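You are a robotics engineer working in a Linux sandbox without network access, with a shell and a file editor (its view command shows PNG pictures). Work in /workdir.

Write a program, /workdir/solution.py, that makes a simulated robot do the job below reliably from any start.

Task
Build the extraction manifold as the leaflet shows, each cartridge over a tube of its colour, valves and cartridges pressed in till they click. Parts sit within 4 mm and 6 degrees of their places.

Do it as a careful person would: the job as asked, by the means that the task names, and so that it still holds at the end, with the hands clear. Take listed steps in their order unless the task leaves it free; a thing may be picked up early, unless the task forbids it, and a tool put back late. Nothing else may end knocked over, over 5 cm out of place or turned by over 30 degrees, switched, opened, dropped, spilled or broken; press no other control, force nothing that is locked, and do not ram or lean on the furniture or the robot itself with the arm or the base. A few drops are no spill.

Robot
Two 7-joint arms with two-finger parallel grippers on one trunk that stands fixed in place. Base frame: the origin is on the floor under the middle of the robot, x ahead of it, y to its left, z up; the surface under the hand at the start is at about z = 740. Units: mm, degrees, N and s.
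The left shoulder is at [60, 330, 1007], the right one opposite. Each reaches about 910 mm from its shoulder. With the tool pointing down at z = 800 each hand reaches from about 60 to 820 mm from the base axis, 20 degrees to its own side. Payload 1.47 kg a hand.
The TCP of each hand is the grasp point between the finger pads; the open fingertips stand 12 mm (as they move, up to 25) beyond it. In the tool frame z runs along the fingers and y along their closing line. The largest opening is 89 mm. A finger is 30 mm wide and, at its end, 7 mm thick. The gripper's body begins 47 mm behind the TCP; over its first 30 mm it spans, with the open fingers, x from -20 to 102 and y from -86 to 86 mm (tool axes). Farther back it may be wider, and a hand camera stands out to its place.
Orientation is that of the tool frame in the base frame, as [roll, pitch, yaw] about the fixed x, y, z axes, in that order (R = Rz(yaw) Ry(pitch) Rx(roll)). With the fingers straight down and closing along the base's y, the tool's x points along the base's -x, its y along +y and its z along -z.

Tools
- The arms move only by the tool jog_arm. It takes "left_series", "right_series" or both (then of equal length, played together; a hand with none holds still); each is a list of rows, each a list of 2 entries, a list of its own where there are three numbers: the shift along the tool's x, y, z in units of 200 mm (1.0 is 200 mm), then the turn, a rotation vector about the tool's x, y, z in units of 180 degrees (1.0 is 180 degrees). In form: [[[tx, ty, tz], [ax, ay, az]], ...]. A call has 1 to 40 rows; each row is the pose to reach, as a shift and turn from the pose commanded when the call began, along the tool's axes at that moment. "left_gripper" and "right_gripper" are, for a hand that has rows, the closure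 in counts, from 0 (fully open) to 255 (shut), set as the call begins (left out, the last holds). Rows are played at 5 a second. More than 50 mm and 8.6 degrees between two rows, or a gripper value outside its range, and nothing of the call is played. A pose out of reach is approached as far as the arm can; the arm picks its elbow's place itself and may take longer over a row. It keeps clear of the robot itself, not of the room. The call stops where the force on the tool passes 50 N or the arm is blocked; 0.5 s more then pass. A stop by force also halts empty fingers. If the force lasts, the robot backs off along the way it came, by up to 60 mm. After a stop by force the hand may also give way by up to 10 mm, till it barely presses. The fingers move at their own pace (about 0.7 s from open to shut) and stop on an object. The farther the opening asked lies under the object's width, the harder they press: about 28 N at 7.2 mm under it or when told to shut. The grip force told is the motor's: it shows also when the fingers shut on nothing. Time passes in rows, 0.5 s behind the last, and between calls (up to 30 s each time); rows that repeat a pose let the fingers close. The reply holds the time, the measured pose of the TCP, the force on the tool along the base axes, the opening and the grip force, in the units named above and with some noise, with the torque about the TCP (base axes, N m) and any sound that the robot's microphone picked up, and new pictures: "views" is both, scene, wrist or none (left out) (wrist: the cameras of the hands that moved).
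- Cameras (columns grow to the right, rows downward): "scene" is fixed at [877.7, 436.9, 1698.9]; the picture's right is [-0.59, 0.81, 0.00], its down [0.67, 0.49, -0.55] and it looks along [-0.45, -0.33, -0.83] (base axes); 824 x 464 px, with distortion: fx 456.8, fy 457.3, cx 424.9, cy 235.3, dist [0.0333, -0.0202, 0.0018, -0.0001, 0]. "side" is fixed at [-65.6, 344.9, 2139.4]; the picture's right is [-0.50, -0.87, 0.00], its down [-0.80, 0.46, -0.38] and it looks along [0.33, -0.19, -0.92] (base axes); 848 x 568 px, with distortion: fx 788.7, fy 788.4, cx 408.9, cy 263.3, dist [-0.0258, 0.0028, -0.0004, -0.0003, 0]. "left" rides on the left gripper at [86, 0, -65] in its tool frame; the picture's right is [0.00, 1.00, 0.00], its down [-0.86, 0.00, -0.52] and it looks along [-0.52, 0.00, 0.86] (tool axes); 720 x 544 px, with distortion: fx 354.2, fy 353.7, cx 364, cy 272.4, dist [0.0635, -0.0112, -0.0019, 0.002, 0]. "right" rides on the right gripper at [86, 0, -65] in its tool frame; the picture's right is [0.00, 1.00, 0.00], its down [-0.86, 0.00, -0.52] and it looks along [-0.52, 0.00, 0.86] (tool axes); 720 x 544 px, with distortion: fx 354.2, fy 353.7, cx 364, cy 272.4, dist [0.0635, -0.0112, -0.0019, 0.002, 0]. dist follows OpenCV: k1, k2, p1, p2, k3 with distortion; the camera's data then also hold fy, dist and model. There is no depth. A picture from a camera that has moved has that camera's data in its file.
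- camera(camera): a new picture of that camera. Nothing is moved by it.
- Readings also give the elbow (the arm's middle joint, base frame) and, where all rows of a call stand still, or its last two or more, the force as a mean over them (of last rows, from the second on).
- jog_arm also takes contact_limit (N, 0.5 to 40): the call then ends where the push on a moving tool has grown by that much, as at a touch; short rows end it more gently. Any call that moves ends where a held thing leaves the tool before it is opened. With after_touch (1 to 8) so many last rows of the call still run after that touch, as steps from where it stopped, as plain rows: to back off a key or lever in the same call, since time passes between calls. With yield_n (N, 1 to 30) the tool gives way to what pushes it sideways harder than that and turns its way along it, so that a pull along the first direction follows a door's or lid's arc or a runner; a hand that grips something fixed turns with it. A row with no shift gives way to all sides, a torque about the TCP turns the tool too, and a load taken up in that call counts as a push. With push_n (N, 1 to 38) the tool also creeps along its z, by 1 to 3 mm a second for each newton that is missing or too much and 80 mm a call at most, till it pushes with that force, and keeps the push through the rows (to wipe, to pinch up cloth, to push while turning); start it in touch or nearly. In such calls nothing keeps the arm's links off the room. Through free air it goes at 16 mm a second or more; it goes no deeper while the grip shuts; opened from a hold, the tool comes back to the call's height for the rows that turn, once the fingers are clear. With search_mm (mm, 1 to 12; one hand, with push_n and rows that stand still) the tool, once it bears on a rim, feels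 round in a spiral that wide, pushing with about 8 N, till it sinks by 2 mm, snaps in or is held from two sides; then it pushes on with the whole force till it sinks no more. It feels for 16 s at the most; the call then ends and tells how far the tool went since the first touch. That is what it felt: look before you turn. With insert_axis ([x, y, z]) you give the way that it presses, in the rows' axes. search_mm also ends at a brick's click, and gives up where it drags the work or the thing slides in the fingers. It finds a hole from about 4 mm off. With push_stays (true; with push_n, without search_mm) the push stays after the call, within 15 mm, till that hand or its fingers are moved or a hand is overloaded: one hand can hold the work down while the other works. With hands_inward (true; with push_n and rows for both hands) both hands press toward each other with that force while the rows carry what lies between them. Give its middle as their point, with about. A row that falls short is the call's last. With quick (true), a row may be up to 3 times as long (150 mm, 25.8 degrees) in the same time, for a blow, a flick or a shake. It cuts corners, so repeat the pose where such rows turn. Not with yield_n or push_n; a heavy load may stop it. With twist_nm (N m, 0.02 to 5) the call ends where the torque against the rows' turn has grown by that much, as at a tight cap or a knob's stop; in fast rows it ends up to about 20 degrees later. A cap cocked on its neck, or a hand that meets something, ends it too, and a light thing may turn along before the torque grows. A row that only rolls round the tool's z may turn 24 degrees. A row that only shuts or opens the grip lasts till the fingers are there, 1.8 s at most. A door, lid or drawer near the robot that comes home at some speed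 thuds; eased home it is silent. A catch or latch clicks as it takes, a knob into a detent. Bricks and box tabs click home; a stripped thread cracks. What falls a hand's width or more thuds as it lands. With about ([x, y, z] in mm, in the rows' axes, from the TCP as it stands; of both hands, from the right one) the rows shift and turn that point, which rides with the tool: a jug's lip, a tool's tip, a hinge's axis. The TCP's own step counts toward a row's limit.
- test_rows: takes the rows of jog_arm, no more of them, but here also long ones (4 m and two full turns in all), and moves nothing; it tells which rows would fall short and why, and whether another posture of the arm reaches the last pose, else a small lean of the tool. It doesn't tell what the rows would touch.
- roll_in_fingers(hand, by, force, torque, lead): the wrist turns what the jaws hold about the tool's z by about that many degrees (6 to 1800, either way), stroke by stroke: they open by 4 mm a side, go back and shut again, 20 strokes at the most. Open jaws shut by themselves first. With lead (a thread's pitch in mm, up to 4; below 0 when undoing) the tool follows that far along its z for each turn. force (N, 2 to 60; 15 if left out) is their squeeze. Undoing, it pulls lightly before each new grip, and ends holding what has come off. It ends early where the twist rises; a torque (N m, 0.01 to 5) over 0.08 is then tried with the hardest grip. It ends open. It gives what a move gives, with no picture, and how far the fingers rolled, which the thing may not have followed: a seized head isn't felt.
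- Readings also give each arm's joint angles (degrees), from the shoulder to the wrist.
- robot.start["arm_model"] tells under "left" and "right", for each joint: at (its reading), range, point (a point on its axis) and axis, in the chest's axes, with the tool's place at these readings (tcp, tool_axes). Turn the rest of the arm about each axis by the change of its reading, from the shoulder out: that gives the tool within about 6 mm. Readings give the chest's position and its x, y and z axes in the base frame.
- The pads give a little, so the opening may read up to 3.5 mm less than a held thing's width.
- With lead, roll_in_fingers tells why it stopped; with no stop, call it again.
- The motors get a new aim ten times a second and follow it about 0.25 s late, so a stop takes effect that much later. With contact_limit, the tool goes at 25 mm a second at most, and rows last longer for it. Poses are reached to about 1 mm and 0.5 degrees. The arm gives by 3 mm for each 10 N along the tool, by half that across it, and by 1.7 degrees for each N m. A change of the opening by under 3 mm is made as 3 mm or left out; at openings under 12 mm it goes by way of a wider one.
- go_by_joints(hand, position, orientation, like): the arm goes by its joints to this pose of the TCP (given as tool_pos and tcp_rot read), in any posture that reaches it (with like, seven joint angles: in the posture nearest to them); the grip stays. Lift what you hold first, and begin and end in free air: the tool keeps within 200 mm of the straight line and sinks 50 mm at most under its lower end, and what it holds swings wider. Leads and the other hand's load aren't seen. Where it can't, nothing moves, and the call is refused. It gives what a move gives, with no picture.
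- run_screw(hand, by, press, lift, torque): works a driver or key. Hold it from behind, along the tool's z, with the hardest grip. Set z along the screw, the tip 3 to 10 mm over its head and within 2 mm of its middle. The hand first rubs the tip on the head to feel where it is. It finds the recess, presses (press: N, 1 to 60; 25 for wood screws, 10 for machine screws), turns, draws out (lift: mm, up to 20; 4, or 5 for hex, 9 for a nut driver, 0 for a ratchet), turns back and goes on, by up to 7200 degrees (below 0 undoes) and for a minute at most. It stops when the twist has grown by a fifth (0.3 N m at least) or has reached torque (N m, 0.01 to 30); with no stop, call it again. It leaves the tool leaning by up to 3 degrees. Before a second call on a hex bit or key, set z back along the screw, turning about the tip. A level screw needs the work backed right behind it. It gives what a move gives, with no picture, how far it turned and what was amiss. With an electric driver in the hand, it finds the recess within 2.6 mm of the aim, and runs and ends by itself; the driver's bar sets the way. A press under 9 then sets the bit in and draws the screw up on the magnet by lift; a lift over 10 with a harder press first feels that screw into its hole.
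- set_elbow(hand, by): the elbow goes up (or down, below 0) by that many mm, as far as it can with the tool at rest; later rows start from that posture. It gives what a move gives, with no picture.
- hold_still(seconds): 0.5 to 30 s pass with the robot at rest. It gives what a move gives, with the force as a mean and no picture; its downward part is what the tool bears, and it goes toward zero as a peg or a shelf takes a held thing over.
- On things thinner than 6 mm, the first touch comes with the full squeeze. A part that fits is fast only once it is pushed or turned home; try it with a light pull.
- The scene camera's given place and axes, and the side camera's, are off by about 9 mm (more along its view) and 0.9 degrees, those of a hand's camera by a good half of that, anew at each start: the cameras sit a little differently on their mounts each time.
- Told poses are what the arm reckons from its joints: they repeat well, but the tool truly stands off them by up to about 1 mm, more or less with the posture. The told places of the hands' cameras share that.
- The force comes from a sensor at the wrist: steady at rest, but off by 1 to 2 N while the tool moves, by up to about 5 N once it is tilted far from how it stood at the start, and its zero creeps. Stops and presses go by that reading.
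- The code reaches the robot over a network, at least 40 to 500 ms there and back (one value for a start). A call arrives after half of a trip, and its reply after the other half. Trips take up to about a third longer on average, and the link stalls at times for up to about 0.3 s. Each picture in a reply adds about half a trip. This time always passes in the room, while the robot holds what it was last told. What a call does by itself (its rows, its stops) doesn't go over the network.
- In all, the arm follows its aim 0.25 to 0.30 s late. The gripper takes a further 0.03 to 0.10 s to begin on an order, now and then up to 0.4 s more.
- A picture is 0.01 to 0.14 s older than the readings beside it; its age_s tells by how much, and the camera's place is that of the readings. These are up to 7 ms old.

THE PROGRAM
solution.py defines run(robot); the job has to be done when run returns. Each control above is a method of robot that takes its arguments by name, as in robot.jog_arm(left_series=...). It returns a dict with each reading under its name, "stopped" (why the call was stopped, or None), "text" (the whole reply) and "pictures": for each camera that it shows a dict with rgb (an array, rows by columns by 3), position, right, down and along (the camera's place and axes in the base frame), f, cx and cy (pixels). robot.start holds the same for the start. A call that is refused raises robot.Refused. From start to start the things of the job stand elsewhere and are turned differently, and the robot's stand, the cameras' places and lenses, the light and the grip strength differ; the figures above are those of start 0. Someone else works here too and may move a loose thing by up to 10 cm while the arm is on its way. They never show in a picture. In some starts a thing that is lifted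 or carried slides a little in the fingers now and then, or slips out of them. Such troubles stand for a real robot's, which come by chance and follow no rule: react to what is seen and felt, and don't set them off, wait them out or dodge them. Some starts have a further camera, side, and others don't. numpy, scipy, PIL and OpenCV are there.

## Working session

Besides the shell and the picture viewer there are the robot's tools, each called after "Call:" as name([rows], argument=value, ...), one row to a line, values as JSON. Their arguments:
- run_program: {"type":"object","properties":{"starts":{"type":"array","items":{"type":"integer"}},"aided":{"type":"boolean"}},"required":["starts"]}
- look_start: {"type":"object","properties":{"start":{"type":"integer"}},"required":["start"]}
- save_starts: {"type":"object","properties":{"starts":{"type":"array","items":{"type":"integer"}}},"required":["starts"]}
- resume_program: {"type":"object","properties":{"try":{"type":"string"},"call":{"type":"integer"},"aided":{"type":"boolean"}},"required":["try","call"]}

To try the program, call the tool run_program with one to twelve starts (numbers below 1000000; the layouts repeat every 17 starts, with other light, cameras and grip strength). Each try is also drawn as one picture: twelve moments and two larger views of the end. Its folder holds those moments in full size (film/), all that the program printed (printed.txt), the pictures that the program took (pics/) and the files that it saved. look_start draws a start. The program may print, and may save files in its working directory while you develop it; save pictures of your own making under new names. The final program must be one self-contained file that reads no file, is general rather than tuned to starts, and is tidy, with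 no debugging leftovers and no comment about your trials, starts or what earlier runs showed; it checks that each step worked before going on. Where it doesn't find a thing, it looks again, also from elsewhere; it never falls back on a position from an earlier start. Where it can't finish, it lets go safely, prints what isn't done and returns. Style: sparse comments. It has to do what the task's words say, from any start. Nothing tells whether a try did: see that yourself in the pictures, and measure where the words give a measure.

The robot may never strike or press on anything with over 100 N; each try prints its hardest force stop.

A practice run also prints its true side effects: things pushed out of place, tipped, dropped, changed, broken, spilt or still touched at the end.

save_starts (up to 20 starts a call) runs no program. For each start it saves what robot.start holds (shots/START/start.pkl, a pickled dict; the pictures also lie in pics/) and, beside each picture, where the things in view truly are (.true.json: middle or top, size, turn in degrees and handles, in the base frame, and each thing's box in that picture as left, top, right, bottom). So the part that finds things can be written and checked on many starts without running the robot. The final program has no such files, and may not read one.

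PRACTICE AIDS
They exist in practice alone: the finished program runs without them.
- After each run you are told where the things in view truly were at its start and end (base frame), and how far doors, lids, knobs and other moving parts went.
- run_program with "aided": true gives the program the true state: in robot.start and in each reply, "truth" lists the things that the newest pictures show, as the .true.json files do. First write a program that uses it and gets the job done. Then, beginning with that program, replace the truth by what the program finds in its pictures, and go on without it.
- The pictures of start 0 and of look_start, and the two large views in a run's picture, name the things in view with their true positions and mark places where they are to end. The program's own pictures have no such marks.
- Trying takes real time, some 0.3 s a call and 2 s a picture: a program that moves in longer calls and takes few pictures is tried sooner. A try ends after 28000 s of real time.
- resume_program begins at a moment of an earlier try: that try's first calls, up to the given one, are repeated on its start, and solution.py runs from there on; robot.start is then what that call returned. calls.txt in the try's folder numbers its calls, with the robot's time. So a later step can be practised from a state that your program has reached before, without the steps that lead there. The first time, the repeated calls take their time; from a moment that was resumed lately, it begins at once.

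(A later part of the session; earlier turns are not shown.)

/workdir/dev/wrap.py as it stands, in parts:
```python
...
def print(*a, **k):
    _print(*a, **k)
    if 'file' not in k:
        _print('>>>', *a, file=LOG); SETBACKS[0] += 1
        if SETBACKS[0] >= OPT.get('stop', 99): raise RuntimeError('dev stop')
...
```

```bash
cd /workdir && python3 - <<'EOF'
import cv2,numpy as np
d='/workdir/runs/040_start218/pics/'
ims=[cv2.imread(d+f'{k}_left.png') for k in (183,185,194,205)]
cv2.imwrite('/workdir/tmp/m.png',np.vstack([np.hstack(ims[:2]),np.hstack(ims[2:])]))
EOF
sed -n '/^def fault/,/^class /p' solution.py; grep -n "click" solution.py
```

```text
def fault(found, rod, clicked):
    if found.support < 0.18:
        return "missing"
    if tilt_of(found) > 3.5 and rod.shape is not TUBE:
        return "leaning"
    if found.tip[2] > rod.tip[2] + 2.7 or not clicked:
        return "not home"
    if rod.shape.tap and abs(wrap(found.pose.yaw - rod.pose.yaw)) > 3.5:
        return "turned"
    return None


def offer_axes(hand):
    return frame(hand.R[:, 0], -hand.R[:, 2])


def offer_views(hand, top):
    return [Pose(top, offer_axes(hand)) @ Pose(-55 * Z, turn(Z, roll)) for roll in (-35, 35)]


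class Job:
991:        self.load, self.grasp, self.clicked, self.barred = None, None, False, []
999:        self.clicked |= "snap" in str(reply.get("heard"))
1386:def fault(found, rod, clicked):
1391:    if found.tip[2] > rod.tip[2] + 2.7 or not clicked:
1411:        self.faults, self.unclicked = {}, set()
1812:        """Presses down until it clicks or nothing gives; false if a tip that is to enter a hole bears on the rim."""
1815:        zero, arm.clicked = arm.force, False
1821:            if arm.clicked or missed or push > 43 or arm.pose.p[2] < goal.p[2] - 5:
1826:        return arm.clicked or not missed
1829:        """Presses a rod home with the ends of the shut fingers; tells whether it clicked."""
1836:        return arm.clicked
1881:        if not arm.clicked:
1882:            self.unclicked.add(step)
1900:            self.faults[step] = fault(found[step], rod, step not in self.unclicked)
1915:                    self.unclicked.discard(step)
```

View /workdir/tmp/m.png

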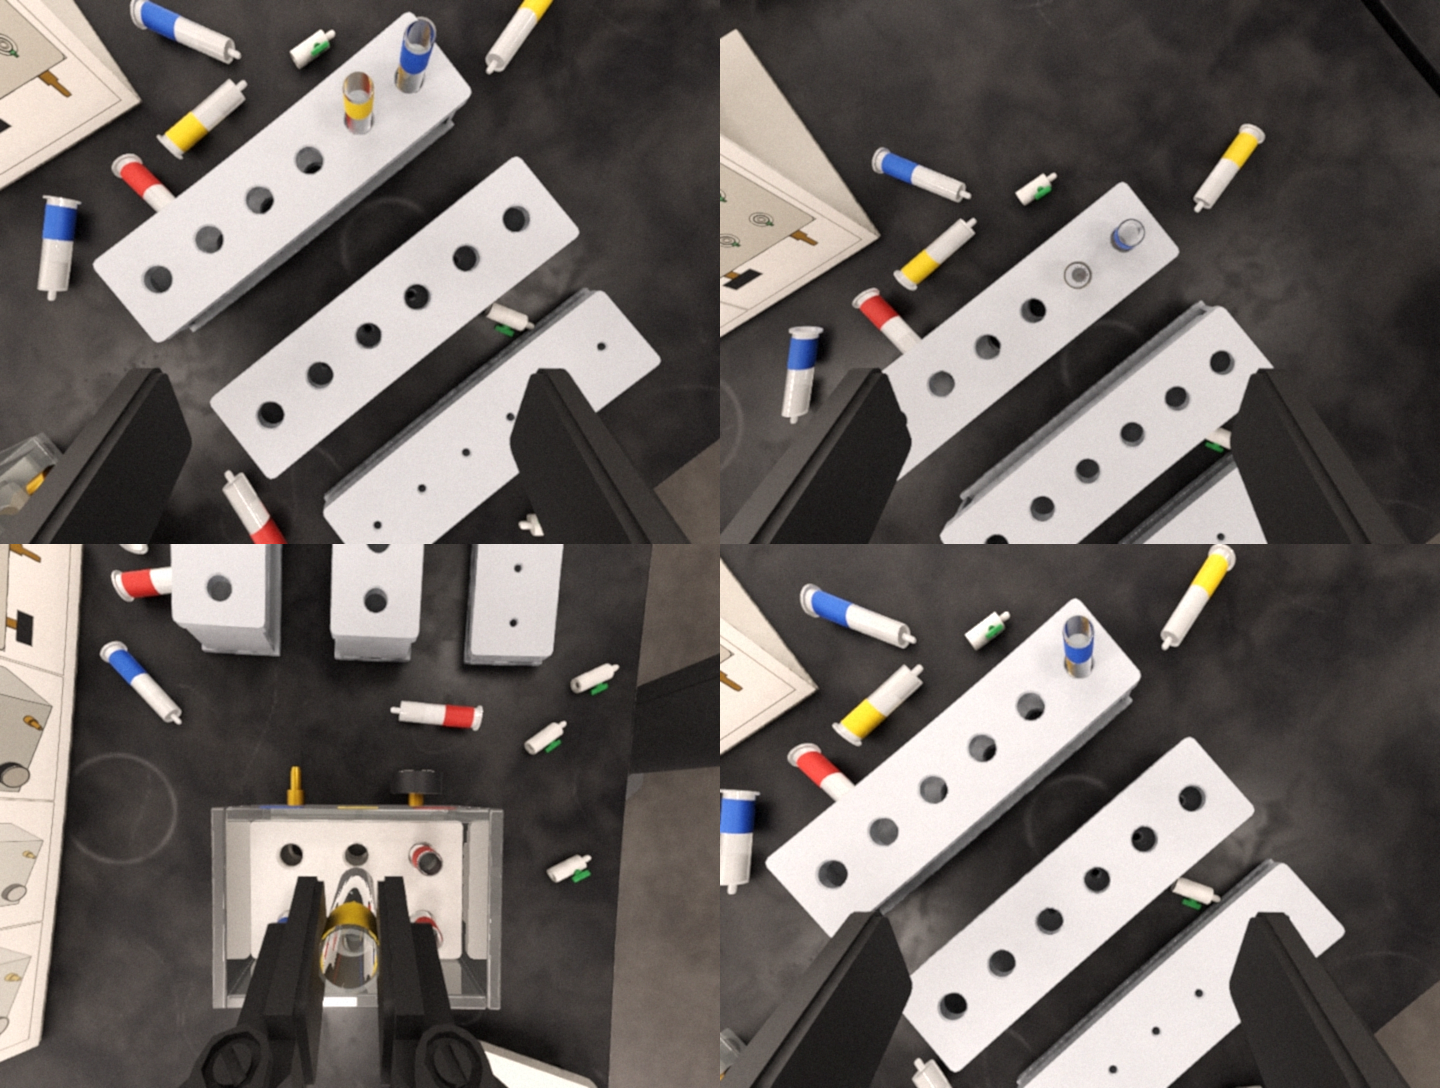

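```bash
cd /workdir && python3 - <<'EOF'
import cv2,numpy as np,glob,os
d='/workdir/runs/040_start218/pics/'
ks=sorted(int(os.path.basename(f).split('_')[0]) for f in glob.glob(d+'*_left.png'))
ks=[k for k in ks if k>=216][:4]; print(ks)
ims=[cv2.imread(d+f'{k}_left.png') for k in ks]
cv2.imwrite('/workdir/tmp/m.png',np.vstack([np.hstack(ims[:2]),np.hstack(ims[2:])]))
EOF
```

```text
[216, 227, 229, 231]
```

View /workdir/tmp/m.png

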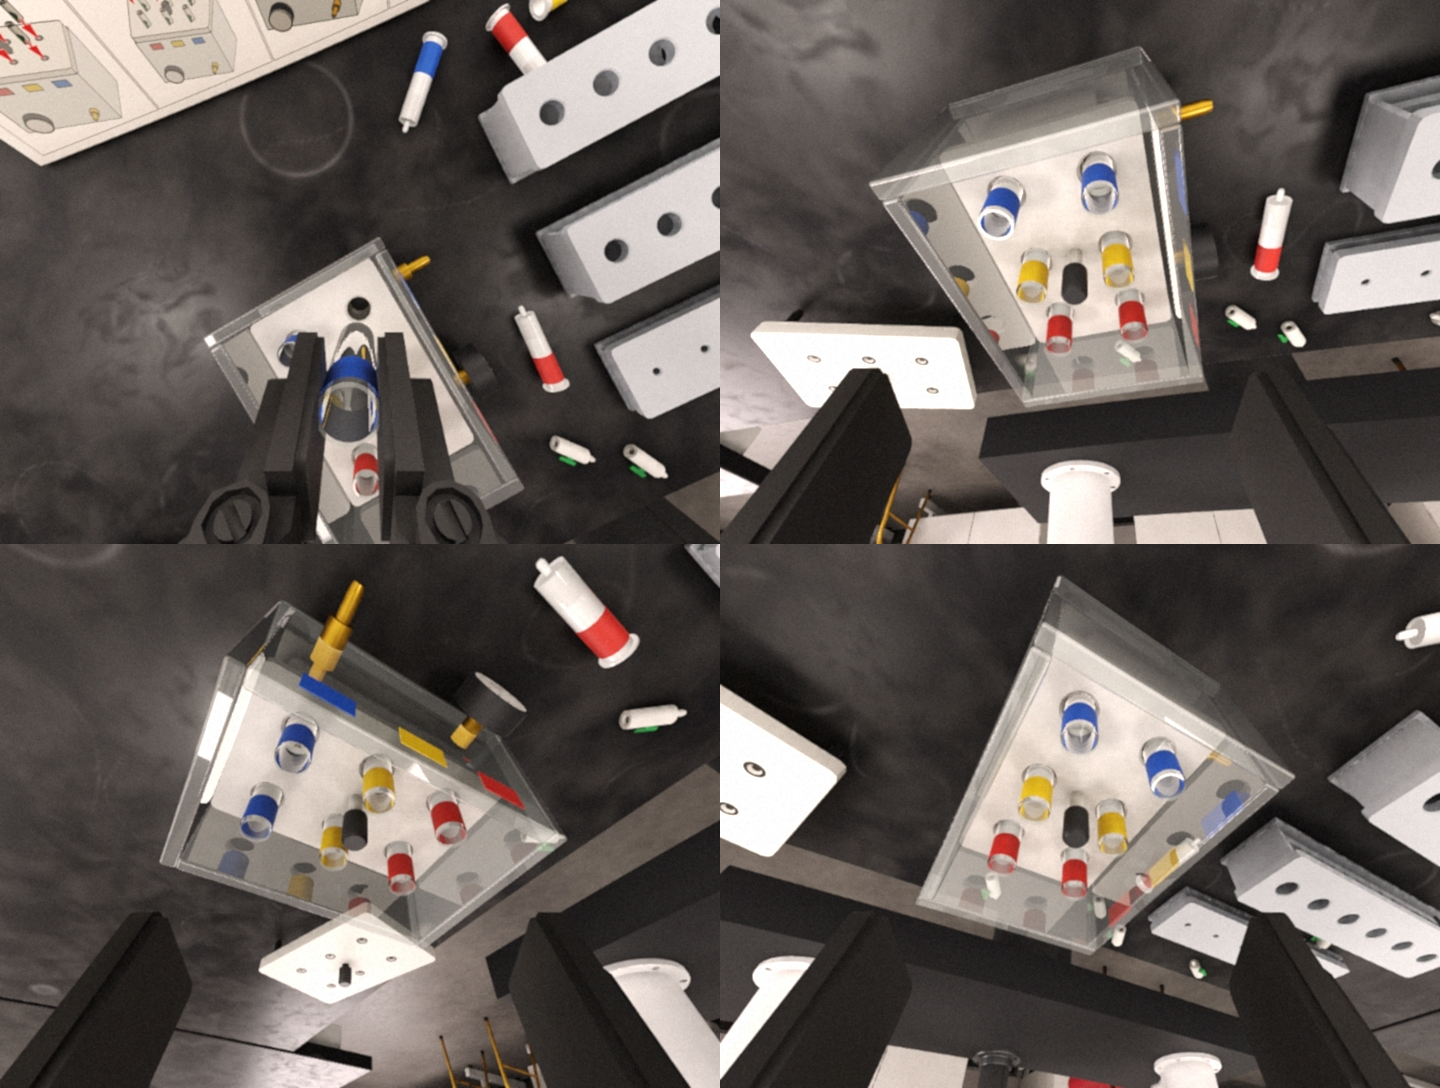

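```bash
cd /workdir && for d in runs/040_*; do echo "== $d"; awk 'NF>4' $d/calls.txt | cut -d' ' -f4- | sed 's/[0-9.]\+/N/g' | sort | uniq -c | sort -rn | head -6; done; grep -n -i -E "force|50" runs/040_start218/calls.txt | awk 'NF>4' | head; cmp solution.py tmp/solution_040.py && echo same
```

```text
== runs/040_start210
== runs/040_start211
== runs/040_start212
== runs/040_start213
== runs/040_start214
== runs/040_start215
== runs/040_start216
== runs/040_start217
== runs/040_start218
== runs/040_start219
== runs/040_start220
== runs/040_start221
same
```

View /workdir/runs/040_start211/film.png

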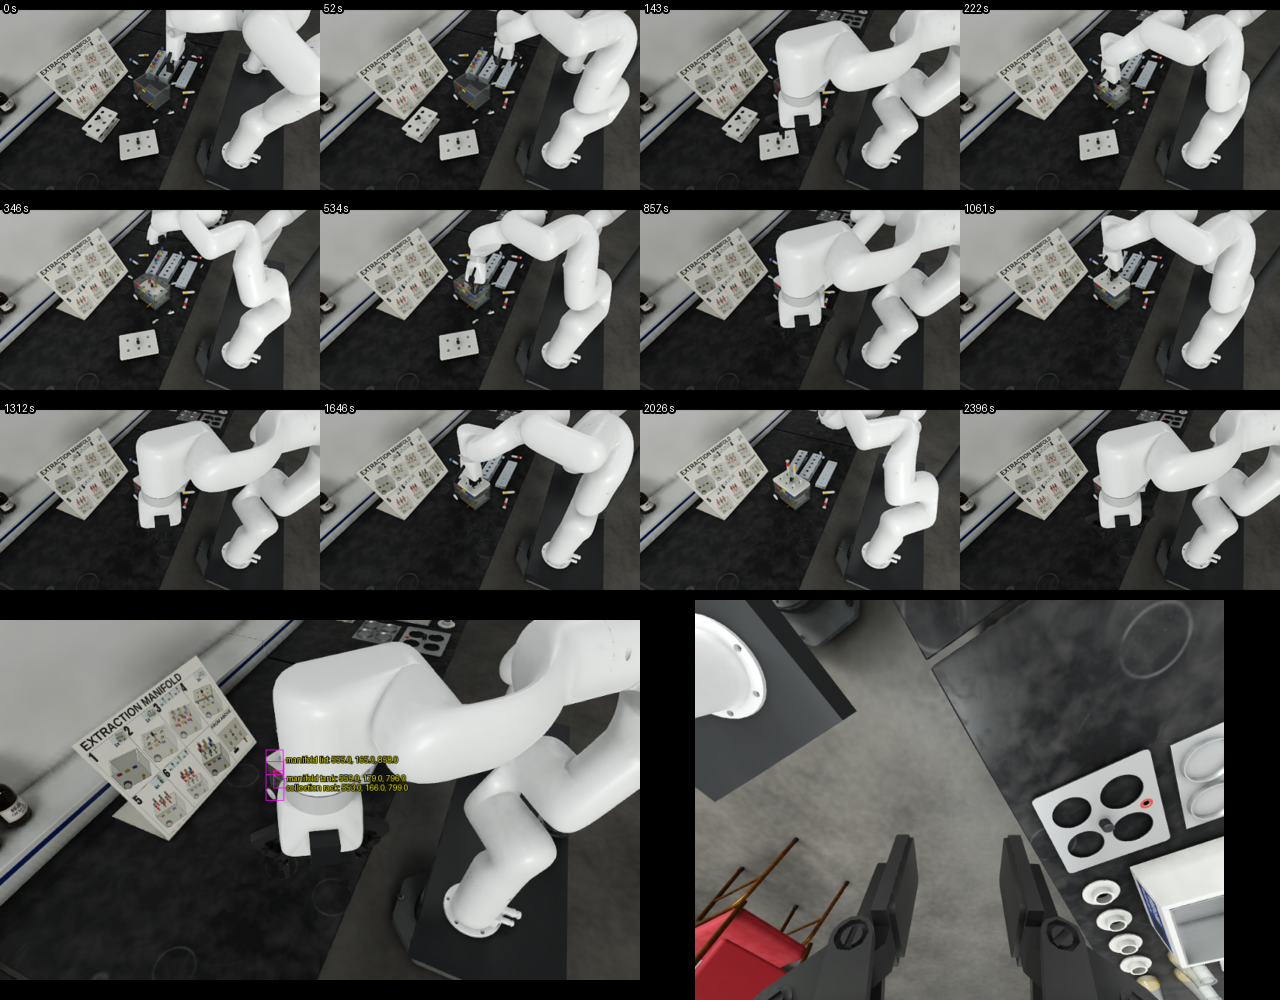

